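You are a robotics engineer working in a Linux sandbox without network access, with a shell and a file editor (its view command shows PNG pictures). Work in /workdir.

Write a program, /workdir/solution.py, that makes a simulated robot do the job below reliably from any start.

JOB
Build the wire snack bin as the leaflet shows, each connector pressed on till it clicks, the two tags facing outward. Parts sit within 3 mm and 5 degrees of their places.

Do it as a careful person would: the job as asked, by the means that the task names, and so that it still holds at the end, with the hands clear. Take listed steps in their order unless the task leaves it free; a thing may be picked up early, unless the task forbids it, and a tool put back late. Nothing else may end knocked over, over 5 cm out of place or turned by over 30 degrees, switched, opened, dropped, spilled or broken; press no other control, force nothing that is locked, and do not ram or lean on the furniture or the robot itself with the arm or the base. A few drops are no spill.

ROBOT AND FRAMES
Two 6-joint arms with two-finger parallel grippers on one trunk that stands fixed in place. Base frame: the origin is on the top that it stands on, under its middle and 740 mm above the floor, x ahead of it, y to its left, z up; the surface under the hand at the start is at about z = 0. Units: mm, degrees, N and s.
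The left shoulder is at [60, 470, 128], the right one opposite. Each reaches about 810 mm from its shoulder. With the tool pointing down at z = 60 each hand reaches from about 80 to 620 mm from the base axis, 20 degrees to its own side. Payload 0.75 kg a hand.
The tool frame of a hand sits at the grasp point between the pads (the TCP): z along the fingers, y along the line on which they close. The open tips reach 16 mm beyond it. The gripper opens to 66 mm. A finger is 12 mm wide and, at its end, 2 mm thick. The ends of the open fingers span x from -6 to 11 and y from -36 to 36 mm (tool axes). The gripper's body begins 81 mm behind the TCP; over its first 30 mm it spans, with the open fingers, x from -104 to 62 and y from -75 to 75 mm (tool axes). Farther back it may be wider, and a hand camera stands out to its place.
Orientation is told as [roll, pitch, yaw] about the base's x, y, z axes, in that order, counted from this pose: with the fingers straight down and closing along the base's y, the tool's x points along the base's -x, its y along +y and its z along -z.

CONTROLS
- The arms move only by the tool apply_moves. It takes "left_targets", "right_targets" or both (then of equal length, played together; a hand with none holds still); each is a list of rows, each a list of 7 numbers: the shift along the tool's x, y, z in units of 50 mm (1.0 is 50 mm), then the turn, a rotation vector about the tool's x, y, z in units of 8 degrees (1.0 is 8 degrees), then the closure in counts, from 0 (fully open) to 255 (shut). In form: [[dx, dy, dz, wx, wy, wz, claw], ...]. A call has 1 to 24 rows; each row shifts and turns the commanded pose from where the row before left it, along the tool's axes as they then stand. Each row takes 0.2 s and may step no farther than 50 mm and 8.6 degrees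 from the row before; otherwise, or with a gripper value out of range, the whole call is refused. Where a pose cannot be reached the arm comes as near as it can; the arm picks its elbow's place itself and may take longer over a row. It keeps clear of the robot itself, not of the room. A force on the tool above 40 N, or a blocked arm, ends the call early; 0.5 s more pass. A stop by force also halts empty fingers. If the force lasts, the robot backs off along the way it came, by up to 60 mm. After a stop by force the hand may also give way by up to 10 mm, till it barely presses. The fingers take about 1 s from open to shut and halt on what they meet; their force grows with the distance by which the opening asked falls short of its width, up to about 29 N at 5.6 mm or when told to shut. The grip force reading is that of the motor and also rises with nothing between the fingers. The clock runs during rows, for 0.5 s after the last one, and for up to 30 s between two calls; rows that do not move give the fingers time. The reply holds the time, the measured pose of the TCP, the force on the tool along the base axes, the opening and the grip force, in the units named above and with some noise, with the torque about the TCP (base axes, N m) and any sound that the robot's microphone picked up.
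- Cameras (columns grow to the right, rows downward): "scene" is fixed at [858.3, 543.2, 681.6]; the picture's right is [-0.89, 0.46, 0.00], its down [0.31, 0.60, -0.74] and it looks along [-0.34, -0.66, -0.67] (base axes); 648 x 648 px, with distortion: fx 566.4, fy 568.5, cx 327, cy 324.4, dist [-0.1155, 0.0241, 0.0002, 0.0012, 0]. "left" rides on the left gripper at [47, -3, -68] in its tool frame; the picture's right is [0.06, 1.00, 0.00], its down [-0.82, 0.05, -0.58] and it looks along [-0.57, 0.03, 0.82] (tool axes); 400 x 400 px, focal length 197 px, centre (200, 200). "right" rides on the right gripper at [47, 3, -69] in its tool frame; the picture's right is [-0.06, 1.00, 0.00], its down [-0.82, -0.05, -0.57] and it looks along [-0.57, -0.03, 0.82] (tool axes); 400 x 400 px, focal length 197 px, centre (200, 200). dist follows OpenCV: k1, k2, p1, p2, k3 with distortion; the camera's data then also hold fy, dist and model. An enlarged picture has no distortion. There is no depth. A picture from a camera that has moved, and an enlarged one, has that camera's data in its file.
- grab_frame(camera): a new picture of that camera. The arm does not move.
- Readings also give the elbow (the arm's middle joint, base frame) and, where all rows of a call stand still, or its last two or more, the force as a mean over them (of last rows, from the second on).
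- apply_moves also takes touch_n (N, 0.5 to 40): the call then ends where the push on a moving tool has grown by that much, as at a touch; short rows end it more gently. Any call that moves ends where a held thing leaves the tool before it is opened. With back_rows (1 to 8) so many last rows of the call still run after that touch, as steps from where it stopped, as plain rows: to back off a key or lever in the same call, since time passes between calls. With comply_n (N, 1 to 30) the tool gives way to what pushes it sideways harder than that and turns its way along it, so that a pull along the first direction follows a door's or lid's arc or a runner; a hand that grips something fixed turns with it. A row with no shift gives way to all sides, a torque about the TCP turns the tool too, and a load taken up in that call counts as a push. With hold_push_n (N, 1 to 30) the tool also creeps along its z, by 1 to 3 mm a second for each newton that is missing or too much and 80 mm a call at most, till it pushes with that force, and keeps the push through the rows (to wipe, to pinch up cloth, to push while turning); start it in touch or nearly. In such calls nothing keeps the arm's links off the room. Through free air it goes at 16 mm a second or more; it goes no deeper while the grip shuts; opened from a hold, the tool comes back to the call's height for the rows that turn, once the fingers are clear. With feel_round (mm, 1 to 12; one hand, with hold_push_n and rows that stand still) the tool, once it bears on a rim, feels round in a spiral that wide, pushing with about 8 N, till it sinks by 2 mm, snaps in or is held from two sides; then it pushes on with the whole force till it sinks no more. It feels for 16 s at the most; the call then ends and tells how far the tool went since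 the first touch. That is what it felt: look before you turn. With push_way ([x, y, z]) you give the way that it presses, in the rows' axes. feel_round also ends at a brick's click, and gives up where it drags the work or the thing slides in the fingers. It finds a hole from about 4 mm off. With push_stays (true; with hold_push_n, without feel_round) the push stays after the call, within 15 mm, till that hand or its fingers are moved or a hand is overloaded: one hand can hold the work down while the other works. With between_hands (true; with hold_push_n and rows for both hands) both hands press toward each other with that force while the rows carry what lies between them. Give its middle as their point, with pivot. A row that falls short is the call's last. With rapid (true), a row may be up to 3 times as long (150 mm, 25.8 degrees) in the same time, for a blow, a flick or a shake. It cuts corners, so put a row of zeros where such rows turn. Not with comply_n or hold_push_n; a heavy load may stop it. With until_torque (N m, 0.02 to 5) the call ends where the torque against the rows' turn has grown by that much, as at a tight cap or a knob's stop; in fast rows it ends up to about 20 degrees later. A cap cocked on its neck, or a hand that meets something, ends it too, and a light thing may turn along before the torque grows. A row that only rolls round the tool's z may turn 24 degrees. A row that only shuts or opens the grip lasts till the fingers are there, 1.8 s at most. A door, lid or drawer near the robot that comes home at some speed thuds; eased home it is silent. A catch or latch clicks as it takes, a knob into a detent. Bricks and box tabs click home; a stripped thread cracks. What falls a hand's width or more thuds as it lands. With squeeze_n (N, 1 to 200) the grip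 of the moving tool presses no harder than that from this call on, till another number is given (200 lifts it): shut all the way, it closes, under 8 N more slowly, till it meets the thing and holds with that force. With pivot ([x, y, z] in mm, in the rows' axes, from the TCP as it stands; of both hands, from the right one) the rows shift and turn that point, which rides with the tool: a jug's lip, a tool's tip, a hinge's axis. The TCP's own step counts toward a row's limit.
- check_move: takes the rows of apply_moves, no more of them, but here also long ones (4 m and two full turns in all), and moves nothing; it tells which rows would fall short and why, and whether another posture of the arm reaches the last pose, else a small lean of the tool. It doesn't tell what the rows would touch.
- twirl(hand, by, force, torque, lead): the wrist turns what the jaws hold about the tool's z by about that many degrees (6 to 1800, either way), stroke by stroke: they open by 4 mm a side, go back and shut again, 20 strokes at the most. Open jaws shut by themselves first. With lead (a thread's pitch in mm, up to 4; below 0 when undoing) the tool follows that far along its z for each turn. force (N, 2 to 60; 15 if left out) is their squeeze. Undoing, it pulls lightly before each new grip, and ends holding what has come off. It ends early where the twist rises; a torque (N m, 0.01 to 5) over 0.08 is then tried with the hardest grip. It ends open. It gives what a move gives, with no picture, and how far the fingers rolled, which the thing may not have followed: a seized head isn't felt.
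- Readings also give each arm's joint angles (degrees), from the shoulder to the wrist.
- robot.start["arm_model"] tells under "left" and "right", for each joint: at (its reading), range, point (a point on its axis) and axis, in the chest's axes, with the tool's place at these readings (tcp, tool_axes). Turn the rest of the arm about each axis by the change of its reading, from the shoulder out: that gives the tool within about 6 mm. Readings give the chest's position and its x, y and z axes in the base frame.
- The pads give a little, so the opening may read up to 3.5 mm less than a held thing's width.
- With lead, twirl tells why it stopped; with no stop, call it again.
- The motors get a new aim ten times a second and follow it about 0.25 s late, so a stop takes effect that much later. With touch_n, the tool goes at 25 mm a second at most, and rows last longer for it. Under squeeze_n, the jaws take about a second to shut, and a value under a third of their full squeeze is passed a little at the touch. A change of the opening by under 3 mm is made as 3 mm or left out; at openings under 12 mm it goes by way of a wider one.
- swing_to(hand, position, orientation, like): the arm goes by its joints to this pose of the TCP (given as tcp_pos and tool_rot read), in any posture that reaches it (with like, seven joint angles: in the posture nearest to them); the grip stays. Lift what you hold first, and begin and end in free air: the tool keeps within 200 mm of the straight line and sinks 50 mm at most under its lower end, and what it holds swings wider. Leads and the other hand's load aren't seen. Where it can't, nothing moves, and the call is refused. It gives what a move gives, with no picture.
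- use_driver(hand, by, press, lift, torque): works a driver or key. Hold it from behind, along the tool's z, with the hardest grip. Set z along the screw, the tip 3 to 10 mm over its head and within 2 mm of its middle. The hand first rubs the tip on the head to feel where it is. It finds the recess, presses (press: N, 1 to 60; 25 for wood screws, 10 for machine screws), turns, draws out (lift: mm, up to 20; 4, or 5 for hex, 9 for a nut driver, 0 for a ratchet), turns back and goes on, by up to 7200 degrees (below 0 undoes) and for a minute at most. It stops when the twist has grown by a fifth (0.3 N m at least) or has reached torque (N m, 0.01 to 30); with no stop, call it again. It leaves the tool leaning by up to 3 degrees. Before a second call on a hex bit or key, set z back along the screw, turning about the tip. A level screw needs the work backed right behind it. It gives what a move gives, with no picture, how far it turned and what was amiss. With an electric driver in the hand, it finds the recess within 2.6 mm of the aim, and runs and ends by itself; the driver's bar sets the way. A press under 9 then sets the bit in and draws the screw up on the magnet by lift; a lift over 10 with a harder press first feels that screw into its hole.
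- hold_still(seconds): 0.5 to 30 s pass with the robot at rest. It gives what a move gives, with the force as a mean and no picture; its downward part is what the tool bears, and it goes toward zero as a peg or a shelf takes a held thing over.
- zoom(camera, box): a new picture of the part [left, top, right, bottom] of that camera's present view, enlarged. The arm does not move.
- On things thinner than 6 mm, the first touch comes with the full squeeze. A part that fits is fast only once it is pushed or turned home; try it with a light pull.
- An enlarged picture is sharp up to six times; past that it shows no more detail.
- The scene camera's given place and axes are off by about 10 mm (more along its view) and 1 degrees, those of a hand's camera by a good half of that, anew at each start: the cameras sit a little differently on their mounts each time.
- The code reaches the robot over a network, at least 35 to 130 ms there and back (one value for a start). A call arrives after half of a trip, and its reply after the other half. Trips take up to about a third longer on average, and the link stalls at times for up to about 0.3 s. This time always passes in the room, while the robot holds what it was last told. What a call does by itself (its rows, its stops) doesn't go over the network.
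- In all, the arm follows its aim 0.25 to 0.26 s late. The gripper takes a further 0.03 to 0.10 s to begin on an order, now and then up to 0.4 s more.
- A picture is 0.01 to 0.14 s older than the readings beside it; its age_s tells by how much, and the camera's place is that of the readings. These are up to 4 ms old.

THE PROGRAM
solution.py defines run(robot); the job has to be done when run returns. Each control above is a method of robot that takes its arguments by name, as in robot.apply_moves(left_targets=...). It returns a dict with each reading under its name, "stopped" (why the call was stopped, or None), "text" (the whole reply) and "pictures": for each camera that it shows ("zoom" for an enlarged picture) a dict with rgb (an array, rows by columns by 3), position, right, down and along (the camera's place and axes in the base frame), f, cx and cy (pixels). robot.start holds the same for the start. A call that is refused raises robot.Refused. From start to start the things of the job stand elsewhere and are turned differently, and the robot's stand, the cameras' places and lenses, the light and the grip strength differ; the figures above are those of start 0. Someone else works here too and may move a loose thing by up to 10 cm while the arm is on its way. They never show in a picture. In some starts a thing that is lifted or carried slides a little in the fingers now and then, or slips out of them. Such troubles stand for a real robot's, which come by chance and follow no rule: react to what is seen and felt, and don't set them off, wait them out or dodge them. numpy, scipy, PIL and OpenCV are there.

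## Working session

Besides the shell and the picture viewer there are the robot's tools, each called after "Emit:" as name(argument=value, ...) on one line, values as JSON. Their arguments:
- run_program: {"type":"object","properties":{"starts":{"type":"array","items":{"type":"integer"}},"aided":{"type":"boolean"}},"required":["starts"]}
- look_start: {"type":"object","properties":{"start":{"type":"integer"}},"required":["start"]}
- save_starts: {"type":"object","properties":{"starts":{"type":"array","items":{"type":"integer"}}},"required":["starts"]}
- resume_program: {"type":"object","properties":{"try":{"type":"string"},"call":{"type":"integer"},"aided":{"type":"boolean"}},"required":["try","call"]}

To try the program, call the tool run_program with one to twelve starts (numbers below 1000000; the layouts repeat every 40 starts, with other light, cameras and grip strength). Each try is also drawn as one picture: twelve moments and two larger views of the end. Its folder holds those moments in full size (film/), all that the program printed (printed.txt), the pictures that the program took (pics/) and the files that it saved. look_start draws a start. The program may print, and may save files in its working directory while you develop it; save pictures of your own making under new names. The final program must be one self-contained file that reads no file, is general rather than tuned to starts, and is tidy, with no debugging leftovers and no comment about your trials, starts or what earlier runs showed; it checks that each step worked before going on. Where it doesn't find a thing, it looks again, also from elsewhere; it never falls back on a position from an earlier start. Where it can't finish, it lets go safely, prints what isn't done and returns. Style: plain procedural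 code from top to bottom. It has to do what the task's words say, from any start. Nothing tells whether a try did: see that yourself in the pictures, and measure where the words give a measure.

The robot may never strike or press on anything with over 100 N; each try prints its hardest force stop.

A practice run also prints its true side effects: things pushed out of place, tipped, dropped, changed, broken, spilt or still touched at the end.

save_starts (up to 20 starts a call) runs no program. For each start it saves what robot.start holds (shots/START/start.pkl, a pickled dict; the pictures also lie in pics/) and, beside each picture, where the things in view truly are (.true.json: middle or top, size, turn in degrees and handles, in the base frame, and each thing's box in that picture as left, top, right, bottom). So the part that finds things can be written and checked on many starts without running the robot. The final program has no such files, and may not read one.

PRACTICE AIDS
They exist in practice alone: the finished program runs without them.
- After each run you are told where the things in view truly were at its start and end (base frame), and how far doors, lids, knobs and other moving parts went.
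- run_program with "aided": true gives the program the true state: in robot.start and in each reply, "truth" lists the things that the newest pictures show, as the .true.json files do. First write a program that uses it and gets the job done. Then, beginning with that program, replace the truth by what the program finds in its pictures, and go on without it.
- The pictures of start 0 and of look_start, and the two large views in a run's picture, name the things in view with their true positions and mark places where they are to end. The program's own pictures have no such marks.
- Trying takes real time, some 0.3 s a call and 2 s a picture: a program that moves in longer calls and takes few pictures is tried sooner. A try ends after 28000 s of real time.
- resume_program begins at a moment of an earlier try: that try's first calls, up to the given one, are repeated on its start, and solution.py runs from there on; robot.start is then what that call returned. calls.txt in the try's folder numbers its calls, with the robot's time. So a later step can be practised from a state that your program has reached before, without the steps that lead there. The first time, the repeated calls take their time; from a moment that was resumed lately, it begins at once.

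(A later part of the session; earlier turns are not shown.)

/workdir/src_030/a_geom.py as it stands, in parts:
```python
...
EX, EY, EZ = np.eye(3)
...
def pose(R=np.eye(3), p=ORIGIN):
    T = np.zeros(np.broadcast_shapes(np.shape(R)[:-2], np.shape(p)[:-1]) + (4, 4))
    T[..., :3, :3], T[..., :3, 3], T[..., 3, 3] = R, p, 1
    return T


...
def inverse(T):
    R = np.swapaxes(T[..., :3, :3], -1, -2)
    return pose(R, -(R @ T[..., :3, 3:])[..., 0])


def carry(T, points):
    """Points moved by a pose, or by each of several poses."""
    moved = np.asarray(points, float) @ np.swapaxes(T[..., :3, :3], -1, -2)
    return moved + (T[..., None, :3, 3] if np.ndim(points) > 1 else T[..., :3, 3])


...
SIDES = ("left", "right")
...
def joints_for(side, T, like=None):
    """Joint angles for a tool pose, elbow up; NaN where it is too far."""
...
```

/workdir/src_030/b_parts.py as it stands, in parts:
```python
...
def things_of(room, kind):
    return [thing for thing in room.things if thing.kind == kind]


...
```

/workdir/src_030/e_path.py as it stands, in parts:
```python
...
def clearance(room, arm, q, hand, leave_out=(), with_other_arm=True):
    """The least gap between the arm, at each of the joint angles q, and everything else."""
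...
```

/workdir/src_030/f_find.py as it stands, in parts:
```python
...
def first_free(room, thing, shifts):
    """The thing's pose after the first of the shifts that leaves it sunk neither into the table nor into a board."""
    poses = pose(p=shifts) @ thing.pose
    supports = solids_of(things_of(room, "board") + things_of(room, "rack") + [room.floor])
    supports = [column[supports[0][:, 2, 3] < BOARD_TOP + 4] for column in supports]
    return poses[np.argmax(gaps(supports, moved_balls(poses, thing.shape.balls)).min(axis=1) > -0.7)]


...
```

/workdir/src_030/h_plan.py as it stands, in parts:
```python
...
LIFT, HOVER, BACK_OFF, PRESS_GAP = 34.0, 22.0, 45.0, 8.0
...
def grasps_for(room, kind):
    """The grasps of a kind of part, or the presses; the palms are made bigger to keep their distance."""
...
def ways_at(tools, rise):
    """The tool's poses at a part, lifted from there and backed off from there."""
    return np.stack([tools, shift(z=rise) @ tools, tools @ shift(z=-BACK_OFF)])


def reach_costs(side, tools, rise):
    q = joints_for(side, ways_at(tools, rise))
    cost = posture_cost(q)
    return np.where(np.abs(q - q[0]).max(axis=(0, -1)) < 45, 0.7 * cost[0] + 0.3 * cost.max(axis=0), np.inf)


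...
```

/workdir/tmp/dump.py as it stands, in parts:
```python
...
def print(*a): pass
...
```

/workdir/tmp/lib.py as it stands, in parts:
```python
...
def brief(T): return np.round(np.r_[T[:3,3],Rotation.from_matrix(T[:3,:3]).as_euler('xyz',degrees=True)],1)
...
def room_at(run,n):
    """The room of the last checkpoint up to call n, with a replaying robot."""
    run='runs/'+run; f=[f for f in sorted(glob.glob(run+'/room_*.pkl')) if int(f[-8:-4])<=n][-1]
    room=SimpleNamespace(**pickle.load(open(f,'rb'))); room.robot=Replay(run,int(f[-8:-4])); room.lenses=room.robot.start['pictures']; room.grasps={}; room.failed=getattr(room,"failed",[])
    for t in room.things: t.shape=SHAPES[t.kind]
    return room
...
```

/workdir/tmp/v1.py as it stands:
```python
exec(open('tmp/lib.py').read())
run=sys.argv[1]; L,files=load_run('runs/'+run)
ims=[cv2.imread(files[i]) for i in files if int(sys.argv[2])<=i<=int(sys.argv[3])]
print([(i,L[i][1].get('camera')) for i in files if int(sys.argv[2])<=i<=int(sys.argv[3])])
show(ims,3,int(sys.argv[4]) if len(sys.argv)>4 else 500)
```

```bash
cd /workdir; ls runs/030_start52 | head -5; grep -e SETBACK -e CHAOS runs/030_start52/log.txt | cut -c1-200; cat t13.py 2>/dev/null || cat tmp/t13.py; cat tmp/lib.py
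```

```text
calls.txt
film
film.png
log.pkl
log.txt
[187|522|58] CHAOS grid [407.7, -120.6, 112.0, 9.9, -6.2, 49.9]
[189|525|58] SETBACK dropped on purpose
[1169|2032|132] CHAOS tag [466.7, 312.1, 154.4, -33.3, 17.5, -112.5]
[1171|2036|132] SETBACK dropped on purpose
[1188|2058|135] SETBACK no grasp brings the tag to its place
[1197|2071|137] SETBACK no grasp brings the tag to its place
[1206|2084|139] SETBACK no grasp brings the tag to its place
[1215|2098|142] SETBACK no grasp brings the tag to its place
[1224|2113|144] SETBACK no grasp brings the tag to its place
[1284|2265|157] SETBACK no grasp brings the tag to its place
[1295|2282|160] SETBACK no grasp brings the tag to its place
[1306|2304|163] SETBACK no grasp brings the tag to its place
[1317|2320|166] SETBACK no grasp brings the tag to its place
[1328|2338|169] SETBACK no grasp brings the tag to its place
[1339|2352|173] SETBACK no grasp brings the tag to its place
[1350|2369|176] SETBACK no grasp brings the tag to its place
[1361|2384|179] SETBACK no grasp brings the tag to its place
[1372|2402|182] SETBACK no grasp brings the tag to its place
[1383|2416|185] SETBACK no grasp brings the tag to its place
exec(open('tmp/lib.py').read())
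RUN=sys.argv[1]; n=[int(l[1:l.index('|')]) for l in open(f'runs/{RUN}/log.txt') if 'SETBACK no grasp' in l][int(sys.argv[2])]
room=room_at(RUN,n); room.unrest=0
print(brief(room.floor.pose))
for c in things_of(room,'connector'):
    if c.seat is None:
        print(brief(c.pose), 'in floor', carry(inverse(room.floor.pose),c.pose[:3,3]))
        g=grasps_for(room,'connector'); T=first_free(room,c,np.outer(np.arange(0,16,.5),EZ))
        for side in SIDES:
            tools=T@g.pose; cost=reach_costs(side,tools,LIFT)+g.cost; ok=np.isfinite(cost)
            if ok.any():
                q=joints_for(side,ways_at(tools[ok],LIFT)); cl=clearance(room,room.arms[side],q,g.hand[ok],[c],False)
                k=np.argsort(-cl.min(axis=0))[:3]; print(side,ok.sum(),cl[:,k].T,cost[ok][k],[brief(p)[3:] for p in g.pose[ok][k]])
print([ (s.kind,s.place[:3,3]) for s in open_seats(room)][:3])
import pickle,sys,glob,json,time,os
sys.path.insert(0,'/workdir/tmp'); from mont import mont
for _f in sorted(glob.glob('/workdir/src/*.py')): exec(compile(open(_f).read(),_f,'exec'))
np.set_printoptions(precision=1,suppress=True,linewidth=200)
def brief(T): return np.round(np.r_[T[:3,3],Rotation.from_matrix(T[:3,:3]).as_euler('xyz',degrees=True)],1)
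def _fmt(x):
    if isinstance(x, np.ndarray): return np.round(x, 1).tolist() if x.dtype.kind == 'f' else x.tolist()
    if isinstance(x, (float, np.floating)): return round(float(x), 2)
    if isinstance(x, (list, tuple)): return [_fmt(y) for y in x]
    return x
QUIET=[False]
def log(*a):
    if not QUIET[0]: print(*[_fmt(x) for x in a])
def load_pic(f):
    j=json.load(open(f[:-4]+'.json')); j['rgb']=cv2.imread(f)[:,:,::-1].copy(); return j
def load_run(run):
    L=pickle.load(open(run+'/log.pkl','rb'))
    files=sorted(glob.glob(run+'/pics/*.png'),key=lambda f:int(f.split('/')[-1].split('_')[0]))
    idx=[i for i,l in enumerate(L) if i and l[2]['pictures']]
    return L,dict(zip(idx,files[len(files)-len(idx):]))
def fake_room(start):
    room=SimpleNamespace(robot=None,arms={s:new_arm(start,s) for s in SIDES},clicks=0,things=[],scene_pose=camera_pose(start['pictures']['scene']),white={},chance=np.random.default_rng(0),margin=22,lenses=start['pictures'])
    take_in(room,start); return room
def grep_log(t):
    pass
def draw(room,view,things,k=1,all_marks=False):
    im=cv2.resize(np.clip(view.rgb[:,:,::-1],0,255).astype(np.uint8),None,fx=k,fy=k,interpolation=cv2.INTER_CUBIC)
    solids=solids_of(others(room,*things)+list(things),True)
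    for t in things:
        m=moved_marks(t.pose,marks_of(room,t,things)); m=m[visible(view,m,solids)]
        for a,b in zip(project(view,m[:,AT]-m[:,ALONG])[0],project(view,m[:,AT]+m[:,ALONG])[0]):
            cv2.line(im,tuple((((a+.5)*k-.5)*16).astype(int)),tuple((((b+.5)*k-.5)*16).astype(int)),(0,255,0),1,cv2.LINE_AA,4)
    return im
import warnings; warnings.simplefilter('ignore')
def true_of(t): return ''
def checkpoint(room,name=''): pass
class Replay:
    class Refused(Exception): pass
    def __init__(s,run,at):
        s.L,s.files=load_run(run); s.at=at; s.start=s.L[0][2]
        for l in open(run+'/log.txt'):
            if '  TEXT ' in l: s.L[int(l[1:l.index('|')])][2]['text']=l
        for c in s.start['pictures']: s.start['pictures'][c]['rgb']=np.zeros((648 if c=='scene' else 400,)*2+(3,),np.uint8)
    def __getattr__(s,name):
        def call(**k):
            if s.at+1>=len(s.L) or s.L[s.at+1][0]!=name: raise EOFError(f'{s.at+1}: {name}')
            s.at+=1; r=s.L[s.at][2]
            for c in r['pictures']: r['pictures'][c]['rgb']=cv2.imread(s.files[s.at])[:,:,::-1].copy()
            return r
        return call
def room_at(run,n):
    """The room of the last checkpoint up to call n, with a replaying robot."""
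    run='runs/'+run; f=[f for f in sorted(glob.glob(run+'/room_*.pkl')) if int(f[-8:-4])<=n][-1]
    room=SimpleNamespace(**pickle.load(open(f,'rb'))); room.robot=Replay(run,int(f[-8:-4])); room.lenses=room.robot.start['pictures']; room.grasps={}; room.failed=getattr(room,"failed",[])
    for t in room.things: t.shape=SHAPES[t.kind]
    return room
def views_at(room,first,last):
    """Replays the readings up to these calls and gives their pictures as views."""
    R=room.robot; out=[]
    for i in range(R.at+1,last+1):
        name,k,r=R.L[i]
        if name=='zoom':
            if i>=first: R.at=i-1; out.append(new_view(room,k['camera'],R.zoom()['pictures']['zoom']))
        elif 'left_tcp_pos' in r: take_in(room,r)
    R.at=last; return out
def draw_fit(room,views,things,reach=1.2,size=600):
    ims=[]; S=observe(room,views,things,[marks_of(room,t,things) for t in things],reach)
    for v,view in enumerate(views):
        k=size/view.size; im=cv2.resize(np.clip(view.rgb[:,:,::-1],0,255).astype(np.uint8),(size,size),interpolation=cv2.INTER_CUBIC)
        for s in S:
            if s.view==v:
                px,sc=project(view,carry(things[s.thing].pose,s.points)); err=((s.found-px)*s.across).sum(1); ok=s.counts&(np.abs(err)<np.maximum(.55*sc,.7))
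                for p,o in zip(px,ok): cv2.circle(im,tuple((((p+.5)*k-.5)*16).astype(int)),24,(0,255,0) if o else (0,0,255),-1,cv2.LINE_AA,4)
        ims.append(im)
    return ims
def show(ims,cols=3,size=600):
    os.path.exists('tmp/a.png') and os.remove('tmp/a.png'); mont(ims,cols,size)
```

```bash
cd /workdir; cat > tmp/t16.py <<'E'
exec(open('tmp/lib.py').read())
room=room_at('030_start52',1197); room.unrest=0
print(brief(room.floor.pose), brief(things_of(room,'board')[0].pose))
for c in things_of(room,'tag'):
    if c.seat is None:
        print(c.word,brief(c.pose), 'in floor', carry(inverse(room.floor.pose),c.pose[:3,3]), 'in board', carry(inverse(things_of(room,'board')[0].pose),c.pose[:3,3]))
        g=grasps_for(room,'tag'); T=first_free(room,c,np.outer(np.arange(0,16,.5),EZ))
        for side in SIDES:
            tools=T@g.pose; cost=reach_costs(side,tools,LIFT)+g.cost; ok=np.isfinite(cost)
            if ok.any():
                q=joints_for(side,ways_at(tools[ok],LIFT)); cl=clearance(room,room.arms[side],q,g.hand[ok],[c],False)
                k=np.argsort(-cl.min(axis=0))[:4]; print(side,ok.sum(),cl[:,k].T,cost[ok][k],[brief(p) for p in g.pose[ok][k]])
E
python3 tmp/t16.py; python3 tmp/v1.py 030_start52 1180 1197 500
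```

```text
[501.9 152.8   0.6  -0.   -0.2 -62.6] [481.1 407.1   1.5   0.3  -0.4   0.2]
sweet [376.  454.   32.1  -0.    0.1  90.6] in floor [-325.3   27.    32.5] in board [-104.8   47.4   31.1]
left 73 [[ 3.5 27.5  7.4]
 [ 3.5 27.  15.5]
 [ 3.5 26.9 29. ]
 [ 3.5 26.9 24.5]] [1.2 0.9 0.7 0.7] [array([  -2.3,    0. ,   18.1, -180. ,   75. ,    0. ]), array([ -3.3,   0. ,  20.5, 180. ,  60. ,   0. ]), array([-19.1,   0. ,  22.6, 180. ,  45. , 180. ]), array([ -4.9,   0. ,  22.6, 180. ,  45. ,   0. ])]
salty [ 460.6  309.4   12.9  -93.6   14.1 -102.2] in floor [-158.    35.5   12.8] in board [-20.7 -97.6  12.1]
left 40 [[ -5.5   1.6  21.5]
 [ -5.6  -2.1  18.1]
 [-14.2 -15.1  -3.3]
 [-18.  -14.5  -9.8]] [0.7 0.8 0.7 0.4] [array([-11.3, -12.1,  -0. , -90. ,   0. , -45. ]), array([-11.3, -12.1,  -0. ,  90. ,   0. , 135. ]), array([ -8. , -13.4,  -0. , -90. ,   0. , -30. ]), array([  0. , -13.5,  -4.1,   0. ,  75. ,  90. ])]
[(1180, 'scene'), (1181, 'scene'), (1182, 'scene'), (1184, 'left'), (1185, 'left'), (1187, 'left'), (1188, 'scene'), (1191, 'scene'), (1192, 'scene'), (1193, 'scene'), (1194, 'scene'), (1196, 'left'), (1197, 'scene')]
```

View /workdir/tmp/a.png

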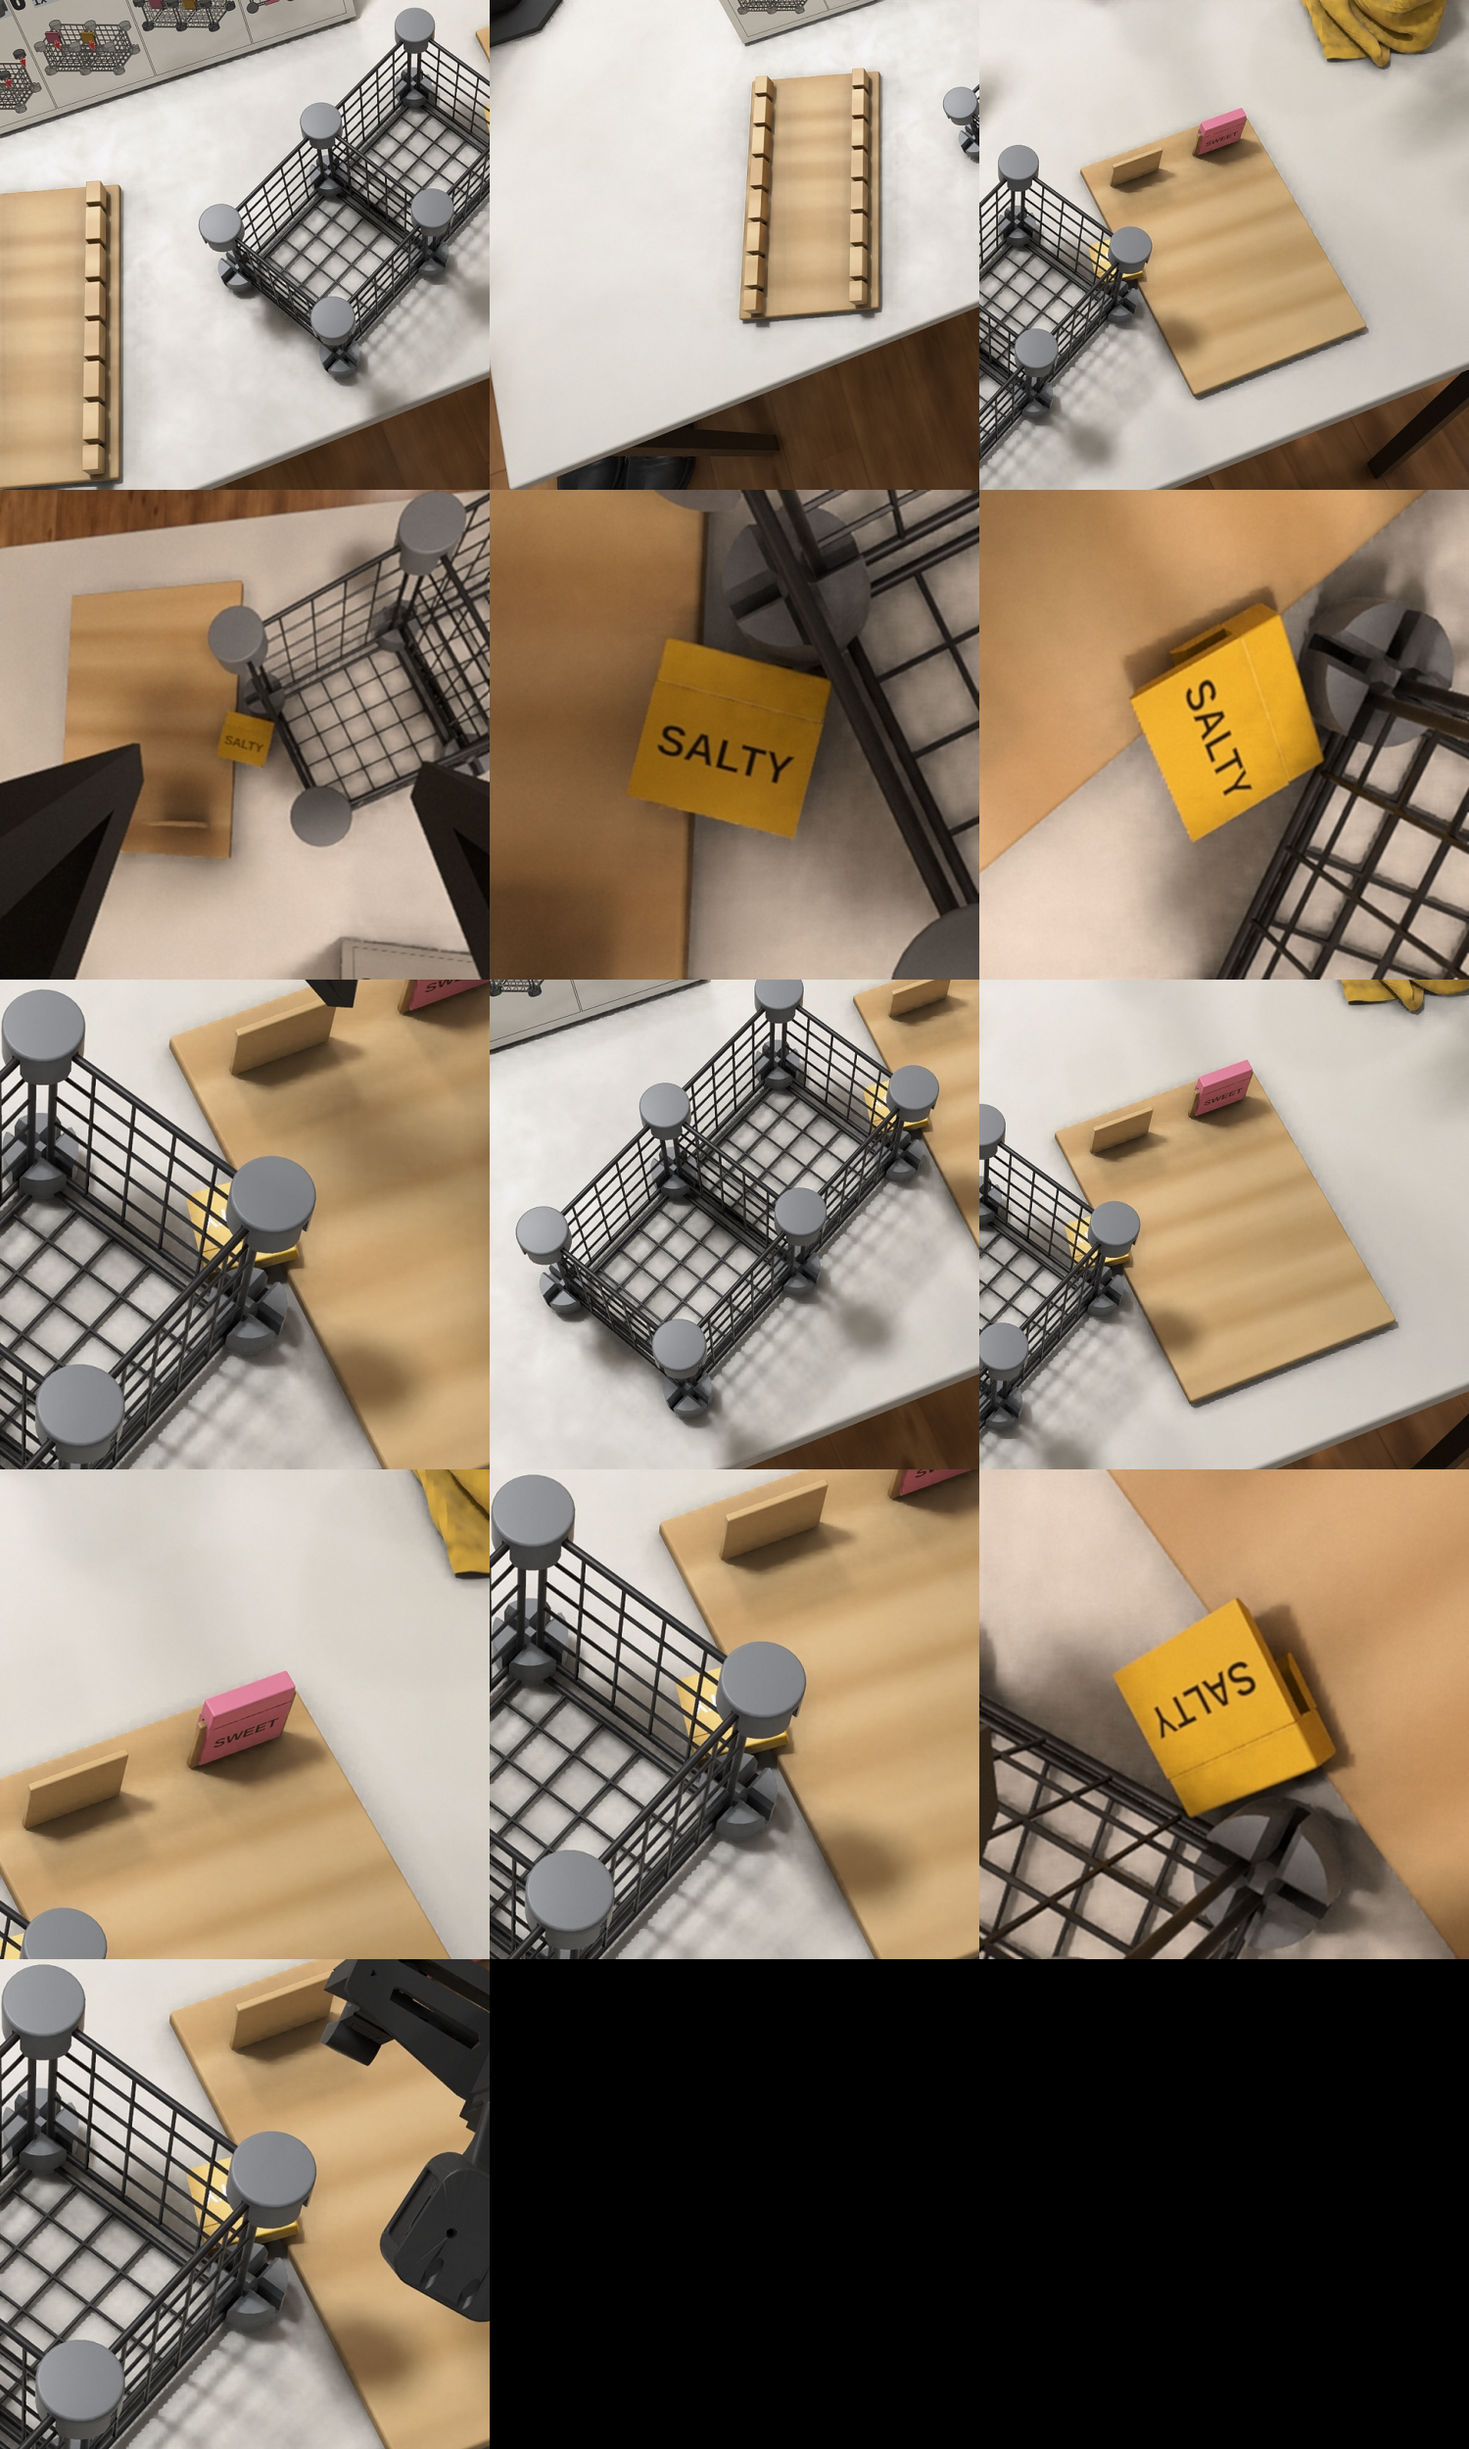

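```bash
cd /workdir; grep -e SETBACK -e CHAOS runs/030_start43/log.txt | cut -c1-160 | head -12; grep -n -e "plan grid" -e STEP -e lowered -e SETBACK runs/030_start43/log.txt | cut -c1-220 | sed -n 1,70p
```

```text
[356|837|69] CHAOS grid [510.1, -92.9, 225.5, -45.1, 12.7, 116.4]
[358|841|69] SETBACK dropped on purpose
[639|1346|97] SETBACK the grid does not get to its seat
[655|1372|100] SETBACK a grid does not sit right
[683|1408|106] SETBACK no grasp brings the grid to its place
[1042|1942|131] SETBACK the grid does not get to its seat
[1861|3184|190] SETBACK no grasp brings the tag to its place
[1892|3222|194] CHAOS tag [426.2, 266.7, 44.7, -94.9, 0.2, 177.8]
[1894|3226|194] SETBACK dropped on purpose
[2070|3605|222] CHAOS offtag [588.5, 204.1, 110.8, 0.2, -0.6, -179.1]
[2094|3635|225] SETBACK a tag does not sit right
[2105|3648|227] SETBACK the tag is not where it should be
124:[68|337|50] STEP slide left [125.0, -62.5] [410.0, 187.5, 24.4, 179.9, 0.1, 126.7]
130:[93|378|51] plan grid cost 3.92 of 9 [[441.1, -183.3, 68.3, -0.5, 0.3, 101.1], ['right', 28, [-9.5, 0.0, 49.3, 180.0, -15.0, 180.0]], ['left', 286, [14.5, 0.0, -48.6, 0.0, -30.0, 0.0]], [460.5, 79.2, 62.2, -179.9, 0.
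131:[93|378|51] STEP pick grid right
136:[109|397|52] plan grid cost 2.85 of 8 [['right', 28, [-8.8, -0.0, 50.3, 180.0, -15.0, 180.0]], ['left', 286, [14.5, 0.0, -48.6, 0.0, -30.0, 0.0]], [460.5, 79.2, 62.2, -179.9, 0.2, -178.9]]
137:[109|397|52] STEP hand over grid right
148:[133|449|54] plan grid cost 1.18 of 8 [['left', 286, [13.7, -0.0, -48.2, 0.0, -30.0, 0.0]], [460.5, 79.2, 62.2, -179.9, 0.2, -178.9]]
149:[133|449|54] STEP fit grid left
163:[156|483|55]   lowered [0.1, -0.6, -0.5] 0.38
168:[165|498|56] plan grid cost 5.12 of 9 [[477.2, -177.0, 66.3, -0.3, 0.1, 101.3], ['right', 26, [-11.2, 0.0, 49.5, 180.0, 0.0, 180.0]], ['left', 496, [-56.0, 15.2, -0.0, 90.0, 90.0, 0.0]], [585.4, 81.4, 62.6, 46.0, 89.
169:[165|498|56] STEP pick grid right
175:[185|527|57] plan grid cost 4.05 of 8 [['right', 26, [-10.7, -0.0, 51.2, 180.0, 0.0, 180.0]], ['left', 496, [-56.0, 15.2, -0.0, 90.0, 90.0, 0.0]], [585.4, 81.4, 62.6, 46.0, 89.7, 46.9]]
176:[185|527|57] STEP hand over grid right
187:[213|588|61] plan grid cost 2.4 of 8 [['left', 496, [-56.0, 8.5, 0.4, 90.0, 90.0, 0.0]], [585.4, 81.4, 62.6, 46.0, 89.7, 46.9]]
188:[213|588|61] STEP fit grid left
202:[242|637|63]   lowered [-0.1, -0.2, -0.8] 0.18
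211:[257|664|64] plan grid cost 3.95 of 9 [[513.3, -169.7, 66.0, -0.2, -0.0, 101.2], ['right', 445, [-48.6, 0.0, 14.4, 180.0, -60.0, 0.0]], ['left', 159, [49.5, 0.0, 11.2, 180.0, 90.0, 0.0]], [397.9, 140.7, 64.2, -63.5, 
212:[257|664|64] STEP pick grid right
217:[273|687|65] plan grid cost 2.78 of 8 [['right', 445, [-47.9, 0.0, 15.4, 180.0, -60.0, 0.0]], ['left', 159, [49.5, 0.0, 11.2, 180.0, 90.0, 0.0]], [397.9, 140.7, 64.2, -63.5, -89.8, 154.5]]
218:[273|687|65] STEP hand over grid right
229:[299|743|65] plan grid cost 1.0 of 8 [['left', 159, [48.0, 0.0, 9.1, 180.0, 90.0, 0.0]], [397.9, 140.7, 64.2, -63.5, -89.8, 154.5]]
230:[299|743|65] STEP fit grid left
244:[327|792|67]   lowered [-0.1, 0.1, -0.4] 0.14
249:[336|808|68] plan grid cost 7.32 of 9 [[550.0, -162.4, 65.7, -0.1, -0.0, 101.1], ['right', 445, [-48.6, 0.0, 14.4, 180.0, -60.0, 0.0]], ['left', 262, [56.0, -15.7, -33.0, 0.0, -56.0, -90.0]], [647.6, 144.3, 62.8, 179
250:[336|808|68] STEP pick grid right
256:[355|833|69] plan grid cost 6.13 of 8 [['right', 445, [-49.0, 0.0, 15.3, 180.0, -60.0, 0.0]], ['left', 262, [56.0, -15.7, -33.0, 0.0, -56.0, -90.0]], [647.6, 144.3, 62.8, 179.8, 0.0, 90.8]]
257:[355|833|69] STEP hand over grid right
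260:[358|841|69] SETBACK dropped on purpose
294:[393|900|79] plan grid cost 9.24 of 9 [[556.3, 4.6, 6.4, 87.3, 2.4, -141.0], ['right', 129, [33.0, 15.7, 56.0, 90.0, 0.0, -34.0]], ['left', 469, [-56.0, 15.7, -33.0, -0.0, -56.0, 90.0]], [647.0, 144.9, 61.7, -179.9, 
295:[393|900|79] STEP pick grid right
300:[415|933|80] plan grid cost 6.18 of 8 [['right', 129, [27.5, 11.2, 56.0, 90.0, 0.0, -34.0]], ['left', 469, [-56.0, 15.7, -33.0, -0.0, -56.0, 90.0]], [647.0, 144.9, 61.7, -179.9, -0.1, -89.1]]
301:[415|933|80] STEP hand over grid right
312:[447|997|84] plan grid cost 7.85 of 8 [['left', 469, [-56.0, 12.2, -30.6, -0.0, -56.0, 90.0]], ['right', 70, [39.2, 0.0, 46.2, 180.0, -60.0, 180.0]], ['left', 337, [33.0, 15.7, -56.0, -90.0, 0.0, 146.0]], [647.0, 144
313:[447|997|84] STEP hand over grid left
324:[476|1064|88] plan grid cost 6.16 of 8 [['right', 70, [38.7, -0.0, 46.2, 180.0, -60.0, 180.0]], ['left', 468, [-56.0, 15.7, -33.0, 0.0, 56.0, -90.0]], [647.0, 144.9, 61.7, -179.9, -0.1, -89.1]]
325:[476|1064|88] STEP hand over grid right
336:[508|1117|89] plan grid cost 7.95 of 8 [['left', 468, [-56.0, 11.7, -27.7, 0.0, 56.0, -90.0]], ['right', 268, [36.9, 0.0, -48.6, 0.0, -30.0, 0.0]], ['left', 72, [-33.0, 15.7, 56.0, -90.0, 0.0, -146.0]], [647.0, 144.9
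337:[508|1117|89] STEP hand over grid left
348:[532|1161|90] plan grid cost 6.14 of 8 [['right', 268, [35.2, -0.0, -48.4, 0.0, -30.0, 0.0]], ['left', 72, [-33.0, 15.7, 56.0, -90.0, 0.0, -146.0]], [647.0, 144.9, 61.7, -142.3, 89.9, -51.4]]
349:[532|1161|90] STEP hand over grid right
360:[560|1208|91] plan grid cost 7.8 of 8 [['left', 72, [-28.1, 12.5, 56.0, -90.0, 0.0, -146.0]], ['right', 146, [47.6, 0.0, 29.0, 0.0, -45.0, 0.0]], ['left', 469, [-56.0, 15.7, -33.0, -0.0, -56.0, 90.0]], [647.0, 144.9,
361:[560|1208|91] STEP hand over grid left
372:[583|1255|95] plan grid cost 6.18 of 8 [['right', 146, [48.0, -0.0, 29.1, 0.0, -45.0, 0.0]], ['left', 468, [-56.0, 15.7, -33.0, 0.0, 56.0, -90.0]], [647.0, 144.9, 61.7, -179.9, -0.1, -89.1]]
373:[583|1255|95] STEP hand over grid right
384:[611|1298|95] plan grid cost 7.91 of 8 [['left', 468, [-56.0, 13.9, -28.2, 0.0, 56.0, -90.0]], ['right', 14, [-29.0, 0.0, 47.6, 180.0, -45.0, 180.0]], ['left', 337, [33.0, 15.7, -56.0, -90.0, 0.0, 146.0]], [647.0, 14
385:[611|1298|95] STEP hand over grid left
396:[639|1346|97] SETBACK the grid does not get to its seat
414:[655|1372|100] SETBACK a grid does not sit right
439:[683|1408|106] plan grid cost inf of 8 [[586.1, 82.2, 65.7, 0.2, 0.2, -179.1]]
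440:[683|1408|106] SETBACK no grasp brings the grid to its place
478:[735|1484|117] plan grid cost 5.99 of 9 [[606.2, 82.2, 66.0, -0.1, -7.8, -179.4], ['left', 87, [-17.4, -16.3, 56.0, -90.0, -0.0, 17.0]], [585.9, 81.9, 66.1, 0.2, 0.2, -179.1]]
479:[735|1484|117] STEP pick grid left
483:[755|1507|118] plan grid cost 2.86 of 8 [['left', 87, [-16.0, -16.6, 56.0, -90.0, -0.0, 17.0]], [585.9, 81.9, 66.1, 0.2, 0.2, -179.1]]
484:[755|1507|118] STEP fit grid left
498:[776|1538|122]   lowered [0.2, -0.1, -0.8] 0.24
508:[791|1555|123] plan grid cost 8.39 of 9 [[586.2, -156.1, 65.9, -0.9, -0.2, 101.2], ['right', 108, [10.6, 15.7, 56.0, -90.0, 0.0, 146.0]], ['left', 468, [-56.0, 15.7, -33.0, 0.0, 56.0, -90.0]], [647.8, 144.9, 65.7, -1
509:[791|1555|123] STEP pick grid right
514:[811|1574|124] plan grid cost 5.76 of 8 [['right', 108, [6.2, 10.1, 56.0, -90.0, 0.0, 146.0]], ['left', 468, [-56.0, 15.7, -33.0, 0.0, 56.0, -90.0]], [647.8, 144.9, 65.7, -179.7, -0.2, -89.0]]
515:[811|1574|124] STEP hand over grid right
526:[842|1619|125] plan grid cost 7.48 of 8 [['left', 468, [-56.0, 7.0, -26.4, 0.0, 56.0, -90.0]], ['right', 14, [-29.0, 0.0, 47.6, 180.0, -45.0, 180.0]], ['left', 337, [33.0, 15.7, -56.0, -90.0, 0.0, 146.0]], [647.8, 14
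527:[842|1619|125] STEP hand over grid left
538:[868|1664|126] plan grid cost 5.7 of 8 [['right', 14, [-28.8, -0.0, 47.2, 180.0, -45.0, 180.0]], ['left', 337, [33.0, 15.7, -56.0, -90.0, 0.0, 146.0]], [647.8, 144.9, 65.7, -53.9, -89.7, 144.9]]
539:[868|1664|126] STEP hand over grid right
550:[902|1714|127] plan grid cost 7.5 of 8 [['left', 337, [22.2, 11.5, -56.0, -90.0, 0.0, 146.0]], ['right', 14, [-29.0, 0.0, 47.6, 180.0, -45.0, 180.0]], ['left', 468, [-56.0, 15.7, -33.0, 0.0, 56.0, -90.0]], [647.8, 14
551:[902|1714|127] STEP hand over grid left
562:[931|1761|128] plan grid cost 5.7 of 8 [['right', 14, [-30.1, -0.0, 45.9, 180.0, -45.0, 180.0]], ['left', 337, [33.0, 15.7, -56.0, -90.0, 0.0, 146.0]], [647.8, 144.9, 65.7, -53.9, -89.7, 144.9]]
563:[931|1761|128] STEP hand over grid right
574:[962|1803|128] plan grid cost 7.5 of 8 [['left', 337, [25.2, 10.3, -56.0, -90.0, 0.0, 146.0]], ['right', 14, [-29.0, 0.0, 47.6, 180.0, -45.0, 180.0]], ['left', 468, [-56.0, 15.7, -33.0, 0.0, 56.0, -90.0]], [647.8, 14
575:[962|1803|128] STEP hand over grid left
586:[987|1847|129] plan grid cost 5.7 of 8 [['right', 14, [-29.0, -0.0, 46.7, 180.0, -45.0, 180.0]], ['left', 337, [33.0, 15.7, -56.0, -90.0, 0.0, 146.0]], [647.8, 144.9, 65.7, -53.9, -89.7, 144.9]]
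587:[987|1847|129] STEP hand over grid right
```

```bash
cd /workdir; grep -e "plan grid" -e STEP -e lowered -e SETBACK runs/030_start80/log.txt | cut -c1-200 | sed -n 1,60p
```

```text
[66|331|50] STEP slide left [125.0, 62.5] [511.1, 59.5, 24.9, 179.9, 27.7, 113.8]
[92|373|51] plan grid cost 2.2 of 9 [[409.3, -344.6, 67.4, 0.6, 0.4, 88.2], ['right', 24, [-12.9, 0.0, 49.3, 180.0, 15.0, 180.0]], [532.7, -142.2, 66.1, -0.7, 0.5, 70.4]]
[92|373|51] STEP pick grid right
[105|389|51] plan grid cost 1.08 of 8 [['right', 24, [-12.3, -0.0, 48.7, 180.0, 15.0, 180.0]], [532.7, -142.2, 66.1, -0.7, 0.5, 70.4]]
[105|389|51] STEP fit grid right
[138|442|55]   lowered [-0.5, 0.0, -0.4] 0.13
[148|458|56] plan grid cost 5.7 of 9 [[457.0, -342.6, 68.8, -0.4, 0.8, 88.2], ['right', 445, [-48.6, 0.0, 14.4, 180.0, -60.0, 0.0]], ['left', 350, [17.4, -16.3, -56.0, -90.0, -0.0, -17.0]], [579.1, -2
[148|458|56] STEP pick grid right
[164|483|59] plan grid cost 4.57 of 8 [['right', 445, [-48.2, 0.0, 14.8, 180.0, -60.0, 0.0]], ['left', 350, [17.4, -16.3, -56.0, -90.0, -0.0, -17.0]], [579.1, -23.3, 63.9, 179.6, 0.2, 70.6]]
[164|483|59] STEP hand over grid right
[194|554|64] plan grid cost 3.04 of 8 [['left', 350, [19.0, -11.3, -56.0, -90.0, -0.0, -17.0]], [579.1, -23.3, 63.9, 179.6, 0.2, 70.6]]
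[194|554|64] STEP fit grid left
[215|585|66]   lowered [0.3, 0.7, 0.2] 0.51
[231|615|67] plan grid cost 2.1 of 9 [[493.7, -349.3, 67.5, -0.2, 0.7, 88.1], ['right', 44, [11.2, 0.0, 49.5, 180.0, 0.0, 180.0]], [459.1, -182.4, 66.3, -0.3, -0.1, -19.2]]
[231|615|67] STEP pick grid right
[244|633|68] plan grid cost 1.03 of 8 [['right', 44, [10.4, -0.0, 48.2, 180.0, 0.0, 180.0]], [459.1, -182.4, 66.3, -0.3, -0.1, -19.2]]
[244|633|68] STEP fit grid right
[247|638|68] SETBACK dropped on purpose
[273|682|78] plan grid cost 5.65 of 9 [[401.9, -332.3, 27.2, -81.2, -17.8, -6.5], ['right', 255, [56.0, -15.2, -22.4, -90.0, 90.0, 0.0]], [450.3, -177.8, 69.8, -109.8, -89.4, 90.4]]
[273|682|78] STEP pick grid right
[296|708|78] plan grid cost 2.99 of 8 [['right', 255, [56.0, -10.2, -22.9, -90.0, 90.0, 0.0]], [450.3, -177.8, 69.8, -109.8, -89.4, 90.4]]
[296|708|78] STEP fit grid right
[325|780|83]   lowered [-0.3, -0.2, 8.7] 0.3
[355|825|84]   lowered [-0.3, 0.3, 9.8] 0.45
[381|864|86]   lowered [-0.1, -0.6, 10.4] 0.28
[382|866|86] SETBACK the grid does not go onto its seat
[407|911|91] plan grid cost 5.2 of 8 [['right', 255, [33.6, -9.8, -22.8, 64.3, 89.6, 153.4]], ['left', 10, [-31.9, 0.0, 49.3, 180.0, -15.0, 180.0]], ['right', 161, [49.3, 0.0, 9.5, -0.0, 75.0, 180.0]]
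[407|911|91] STEP hand over grid right
[435|962|92] plan grid cost 2.95 of 8 [['left', 10, [-31.0, -0.0, 48.7, 180.0, -15.0, 180.0]], ['right', 179, [49.3, 0.0, -12.9, -0.0, 75.0, 180.0]], [460.4, -182.0, 66.1, 73.9, -89.7, 87.1]]
[435|962|92] STEP hand over grid left
[459|1017|95] plan grid cost 1.12 of 8 [['right', 179, [47.8, 0.0, -13.2, -0.0, 75.0, 180.0]], [460.4, -182.0, 66.1, 73.9, -89.7, 87.1]]
[459|1017|95] STEP fit grid right
[483|1063|96]   lowered [0.0, -0.1, -0.7] 0.25
[493|1079|97] plan grid cost 4.06 of 9 [[517.0, -347.0, 71.1, -1.2, 1.6, 88.0], ['right', 44, [11.2, 0.0, 49.5, 180.0, 0.0, 180.0]], ['left', 314, [-15.8, 0.0, -47.6, 0.0, 45.0, 0.0]], [501.8, -61.6, 
[493|1079|97] STEP pick grid right
[497|1085|98] SETBACK the grid is not where it should be
[518|1115|104] plan grid cost 4.23 of 9 [[513.5, -345.0, 69.8, -1.5, 1.7, 88.1], ['right', 46, [12.9, 0.0, 49.3, 180.0, -15.0, 180.0]], ['left', 180, [48.6, 0.0, -14.4, 0.0, -60.0, 0.0]], [501.2, -64.
[518|1115|104] STEP pick grid right
[522|1120|105] SETBACK the grid is not where it should be
[552|1158|113] plan grid cost 4.28 of 9 [[516.7, -346.4, 67.1, -0.7, 0.9, 87.8], ['right', 27, [-11.2, 0.0, 49.5, 180.0, 0.0, 0.0]], ['left', 285, [15.8, 0.0, -47.6, 0.0, 45.0, 180.0]], [493.7, -60.6,
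[552|1158|113] STEP pick grid right
[556|1163|113] SETBACK the rack is not where it should be
[573|1197|117] SETBACK the rack is not to be seen
[591|1233|121] SETBACK the rack is not to be seen
[607|1266|126] SETBACK the rack is not to be seen
[623|1300|132] SETBACK the rack is not to be seen
[639|1329|137] SETBACK the rack is not to be seen
[655|1361|142] SETBACK the rack is not to be seen
[670|1389|147] SETBACK the rack is not to be seen
```

```bash
cd /workdir; cat src/e_path.py; grep -n "def posture_cost" -A16 src/a_geom.py; grep -e "floor place" runs/0{24,25,26,27,28,29,30}_*/log.txt | awk '{print $1, $4, $5,$6,$7,$8,$9,$10,$11,$12,$13,$14,$15,$16}' | cut -c6-170 | tail -26
```

```text
# ------------------------------------------------------------------ ways through the air


def other_arm(room, arm):
    return room.arms["left" if arm.side == "right" else "right"]


def bulk(arm):
    """The hand and what it holds, as balls in the tool frame."""
    if arm.held is None:
        return hand_balls(max(arm.width, arm.opening))
    return np.vstack([hand_balls(arm.width), moved_balls(arm.grip, arm.held.shape.balls)])


def robot_balls(arm):
    return arm_balls(arm.side, arm.q, hand_balls(arm.width))


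def gap_between(balls, theirs):
    """The gap between each of the balls and the nearest of `theirs`."""
    gap = (cdist(balls.reshape(-1, 4)[:, :3], theirs[:, :3]) - theirs[:, 3]).min(axis=1)
    return gap.reshape(balls.shape[:-1]) - balls[..., 3]


def clearance(room, arm, q, hand, leave_out=(), with_other_arm=True):
    """The least gap between the arm, at each of the joint angles q, and everything else."""
    balls = arm_balls(arm.side, q, hand)
    gap = gaps(solids_of(others(room, arm.held, *leave_out)), balls)
    if with_other_arm:
        gap = np.minimum(gap, gap_between(balls, robot_balls(other_arm(room, arm))))
    return gap.min(axis=-1)


def lifted(side, q):
    """q itself and postures above it or nearer to the shoulder, to be passed on the way."""
    T = forward(side, q)
    inward = unit((SHOULDER[side] - T[:3, 3]) * [1, 1, 0])
    steps = [up * EZ + back * inward for up, back in ((50, 0), (40, 60), (130, 0), (130, 80))]
    options = np.vstack([joints_for(side, pose(p=steps) @ T, q), q + np.outer([15, 32], [0, -1, 0.3, 0, 0, 0])])
    return [q] + list(options[np.isfinite(posture_cost(options))])


def spare_room(room, arm, route, hand):
    """By how much the route keeps the distance that is asked of it, and its least gap."""
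    path = [route[0]]
    for a, b in zip(route, route[1:]):
        path += list(np.linspace(a, b, 2 + int(np.abs(b - a) @ [10, 10, 8, 4, 4, 2.5] / 14))[1:])
    path = np.array(path)
    gap = clearance(room, arm, path, hand)
    gone = np.r_[0, np.cumsum(length(np.diff(forward(arm.side, path)[:, :3, 3], axis=0)))]
    asked = np.minimum(np.minimum(gap[0] + 0.2 * gone, gap[-1] + 0.2 * (gone[-1] - gone)) - 3, room.margin)
    return (gap - asked).min(), gap.min() - min(gap[0], gap[-1], 12)


def travel(room, arm, goal, opening=0.0):
    """Takes the arm to the joint angles `goal`, clear of everything; it arrives with the fingers that far open."""
    arm.opening = min(arm.opening, opening)
    hand, start = bulk(arm), arm.q
    if np.isnan(goal).any() or clearance(room, arm, goal, hand) < -1.5:
        raise Setback(f"there is no room for the {arm.side} arm")
    routes = [[start, a, b, goal] for a in lifted(arm.side, start) for b in lifted(arm.side, goal)]
    routes.sort(key=lambda route: (np.abs(np.diff(route, axis=0)) @ [1, 1, 1, 0.2, 0.2, 0.1]).sum())
    for _ in range(120):
        route = routes[room.chance.integers(len(routes))][:4]
        share = room.chance.uniform(0.1, 0.9, 6)
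        detour = route[1] + share * (route[2] - route[1]) + room.chance.normal(0, [12, 12, 12, 25, 20, 30])
        routes.append([start, route[1], np.clip(detour, JOINT_LOW, JOINT_HIGH), route[-1 if len(route) < 4 else 2], goal])
    best = (-10.0, None)
    for route in routes:
        spare, least = spare_room(room, arm, route, hand)
        if spare > best[0] and least > -3.5:
            best = (spare, route)
        if best[0] >= 0:
            break
    if best[1] is None:
        raise Setback(f"there is no free way for the {arm.side} arm")
    route = [q for q, before in zip(best[1][1:], best[1]) if np.abs(q - before).max() > 1e-6]
    log("travel", arm.side, len(route), "spare", best[0], "goal", goal, brief(forward(arm.side, goal)))
    follow(room, arm, route, keep=0)
    if arm.opening < opening and arm.held is None:
        set_fingers(room, arm, opening)


def camera_at(point, heading, slant, roll, distance):
    """A camera that looks at the point from that distance, `slant` from straight down."""
    R = about(2, heading) @ about(1, -np.asarray(slant)) @ np.array([-EY, -EX, -EZ]).T @ about(2, roll)
    return pose(R @ about(0, -12), point - R[..., 2] * np.asarray(distance)[..., None])


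def viewpoints(room, arm, point, near, far, count=900):
    """Joint angles, in free air and well away from the other arm, from which the hand's camera faces the point."""
    heading, slant, roll, distance = room.chance.uniform([-100, 10, -130, near], [100, 68, 130, far], (count, 4)).T
    eyes = camera_at(point, bearing(point - SHOULDER[arm.side]) + heading, slant, roll, distance)
    q, hand = joints_for(arm.side, eyes @ inverse(arm.mount)), hand_balls(FULL_OPENING)
    q = q[posture_cost(q) < 1.5][:300]
    if len(q):
        aloof = gap_between(arm_balls(arm.side, q, hand), robot_balls(other_arm(room, arm))).min(axis=1) > 80
        gap = clearance(room, arm, q, hand, with_other_arm=False)
        q = q[aloof & (gap > np.clip(gap.max() - 10, 15, room.margin + 5))]
    return q


def park(room, arm):
    """Takes the arm to its own side, from where its camera sees the middle of the table."""
    place = np.array([350, -500 * SIGN[arm.side], 290])
    goal = joints_for(arm.side, tool_pose(place, 68 * SIGN[arm.side], 40))
    if np.abs(arm.q - goal).max() > 4:
        travel(room, arm, goal, FULL_OPENING)
        resync(room, arm)
175:def posture_cost(q):
176-    """Infinite beyond the joints' working range; high near its ends and with the arm stretched out."""
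177-    room_left = np.minimum(q - JOINT_LOW, JOINT_HIGH - q)
178-    cost = (np.maximum(1 - room_left / [20, 20, 30, 40, 25, 25], 0) ** 2) @ [1, 1, 4, 1, 2, 1]
179-    cost += (np.maximum(58 - q[..., 2], 0) / 11) ** 2
180-    return np.where((room_left > 0).all(axis=-1), cost + np.abs(q[..., 5]) / 400, np.inf)
181-
182-
183-def finger_balls():
184-    """One finger as balls (x, y, z, radius), y counted from its pad."""
185-    balls = []
186-    for z in (14.5, 11, 7, 2, -4, -11, -19, -28, -39, -52, -67):
187-        back = 16 - z
188-        inner, outer = 0.096 * back, np.interp(back, (0, 46, 71), (2, 21, 26))
189-        radius = max((outer - inner) / 2, 1.4)
190-        low, high = -min(6 + 0.38 * back, 34) + radius, min(6 + 0.31 * back, 29) - radius
191-        count = math.ceil((high - low) / max(4.5, 1.3 * radius)) + 1
028_start8/log.txt:[65|287|41] 10.55 [-20.0, 30.0, 0.0, -0.0, 0.0, -0.0] [538.1, 75.0, 0.1, 0.1, -0.0, -89.9]
029_start40/log.txt:[66|286|43] 6.21 [-5.4, 14.0, 0.0, -0.0, -0.0, 12.0] [511.6, -84.6, -0.1, 0.0, -0.0, -99.1]
029_start45/log.txt:[70|305|44] 4.72 [0.0, 0.0, 0.0, -0.0, -0.0, 0.0] [519.1, 66.2, 0.1, 0.1, -0.1, -92.0]
029_start46/log.txt:[74|357|70] 0.65 [0.0, 0.0, 0.0, 0.0, -0.0, 0.0] [415.9, -18.5, 0.1, 0.1, -0.0, -79.7]
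029_start47/log.txt:[66|292|42] 3.35 [0.0, 0.0, 0.0, 0.0, -0.0, -0.0] [481.8, 52.2, 0.2, -0.0, -0.0, -161.9]
029_start48/log.txt:[67|281|45] 10.54 [-19.9, 30.1, 0.1, -0.0, -0.0, -0.0] [538.6, 76.5, 0.1, 0.2, 0.1, -89.8]
029_start50/log.txt:[63|298|45] 7.61 [-20.1, 30.0, -0.0, 0.0, 0.0, -12.0] [508.5, 114.4, 0.0, 0.0, -0.0, -169.5]
029_start54/log.txt:[64|304|47] 10.35 [-14.3, 14.0, 0.0, 0.0, -0.0, 12.0] [535.6, -124.3, -0.1, 0.1, 0.1, -33.7]
029_start55/log.txt:[70|338|64] 0.84 [0.0, 0.0, 0.0, 0.0, -0.0, 0.0] [448.0, 111.9, -0.1, 0.0, -0.0, -167.2]
029_start56/log.txt:[70|349|66] 7.15 [17.9, -17.4, -0.0, 0.0, -0.0, 12.0] [492.8, 106.1, -0.2, -0.1, -0.0, -176.9]
029_start57/log.txt:[71|316|47] 6.88 [-16.0, 25.4, 0.0, -0.0, -0.0, 0.0] [469.6, 43.9, -0.1, 0.1, 0.1, -122.1]
029_start58/log.txt:[66|298|44] 3.58 [0.0, 0.0, 0.0, -0.0, 0.0, 0.0] [517.3, -8.7, 0.1, 0.0, -0.1, -113.6]
029_start59/log.txt:[71|326|49] 8.43 [-30.7, -18.9, 0.0, 0.0, 0.0, 12.0] [466.2, -67.1, -0.1, -0.0, 0.0, -165.9]
030_start41/log.txt:[84|461|100] 13.57 [-5.2, -39.7, 0.0, -0.0, 0.0, 12.0] [507.9, -45.2, 0.0, -0.0, -0.0, -160.5]
030_start42/log.txt:[68|327|49] 7.76 [25.7, 15.5, -0.0, 0.0, 0.0, 0.0] [464.1, 28.6, -0.1, -0.0, -0.0, 148.9]
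030_start43/log.txt:[68|336|50] 25.68 [5.8, -39.6, 0.0, -0.0, 0.0, 12.0] [524.7, 147.5, -0.3, 0.0, 0.1, -176.3]
030_start44/log.txt:[74|397|78] 0.5 [0.0, 0.0, 0.0, 0.0, -0.0, -0.0] [442.0, 182.8, -0.2, -0.0, 0.0, 177.2]
030_start49/log.txt:[90|511|109] 4.75 [0.0, 0.0, 0.0, 0.0, -0.0, -0.0] [473.1, 11.9, -0.0, -0.1, -0.1, -172.7]
030_start51/log.txt:[86|499|109] 7.08 [28.8, 8.5, 0.0, -0.0, -0.0, 12.0] [442.5, 44.0, -0.1, -0.1, 0.0, 175.6]
030_start52/log.txt:[67|328|50] 10.45 [36.9, -21.5, -0.0, 0.0, 0.0, -24.0] [500.9, 152.2, -0.1, 0.1, -0.0, -63.3]
030_start53/log.txt:[66|300|51] 7.32 [41.2, 18.2, -0.0, 0.0, -0.0, -0.0] [450.0, 65.1, -0.1, 0.1, 0.1, -23.8]
030_start80/log.txt:[66|330|49] 6.88 [7.8, 35.2, -0.2, -0.0, -0.0, -0.0] [496.1, -63.8, 0.3, -0.2, 0.3, -111.2]
030_start85/log.txt:[70|312|49] 4.7 [0.0, 0.0, 0.0, 0.0, 0.0, 0.0] [518.1, 66.2, -0.0, -0.0, -0.1, -92.1]
030_start88/log.txt:[71|394|73] 10.55 [-19.9, 30.1, 0.0, 0.0, -0.0, 0.0] [539.1, 76.3, 0.1, 0.1, -0.0, -89.8]
030_start88/log.txt:[1191|2215|162] 10.63 [7.2, -44.4, -0.1, 0.0, 0.0, 0.0] [477.8, 73.6, -0.9, -0.2, 0.1, -99.2]
030_start90/log.txt:[61|235|49] 7.55 [-20.1, 30.0, 0.0, 0.0, 0.0, -12.0] [508.5, 115.2, 0.0, 0.1, -0.0, -169.5]
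```

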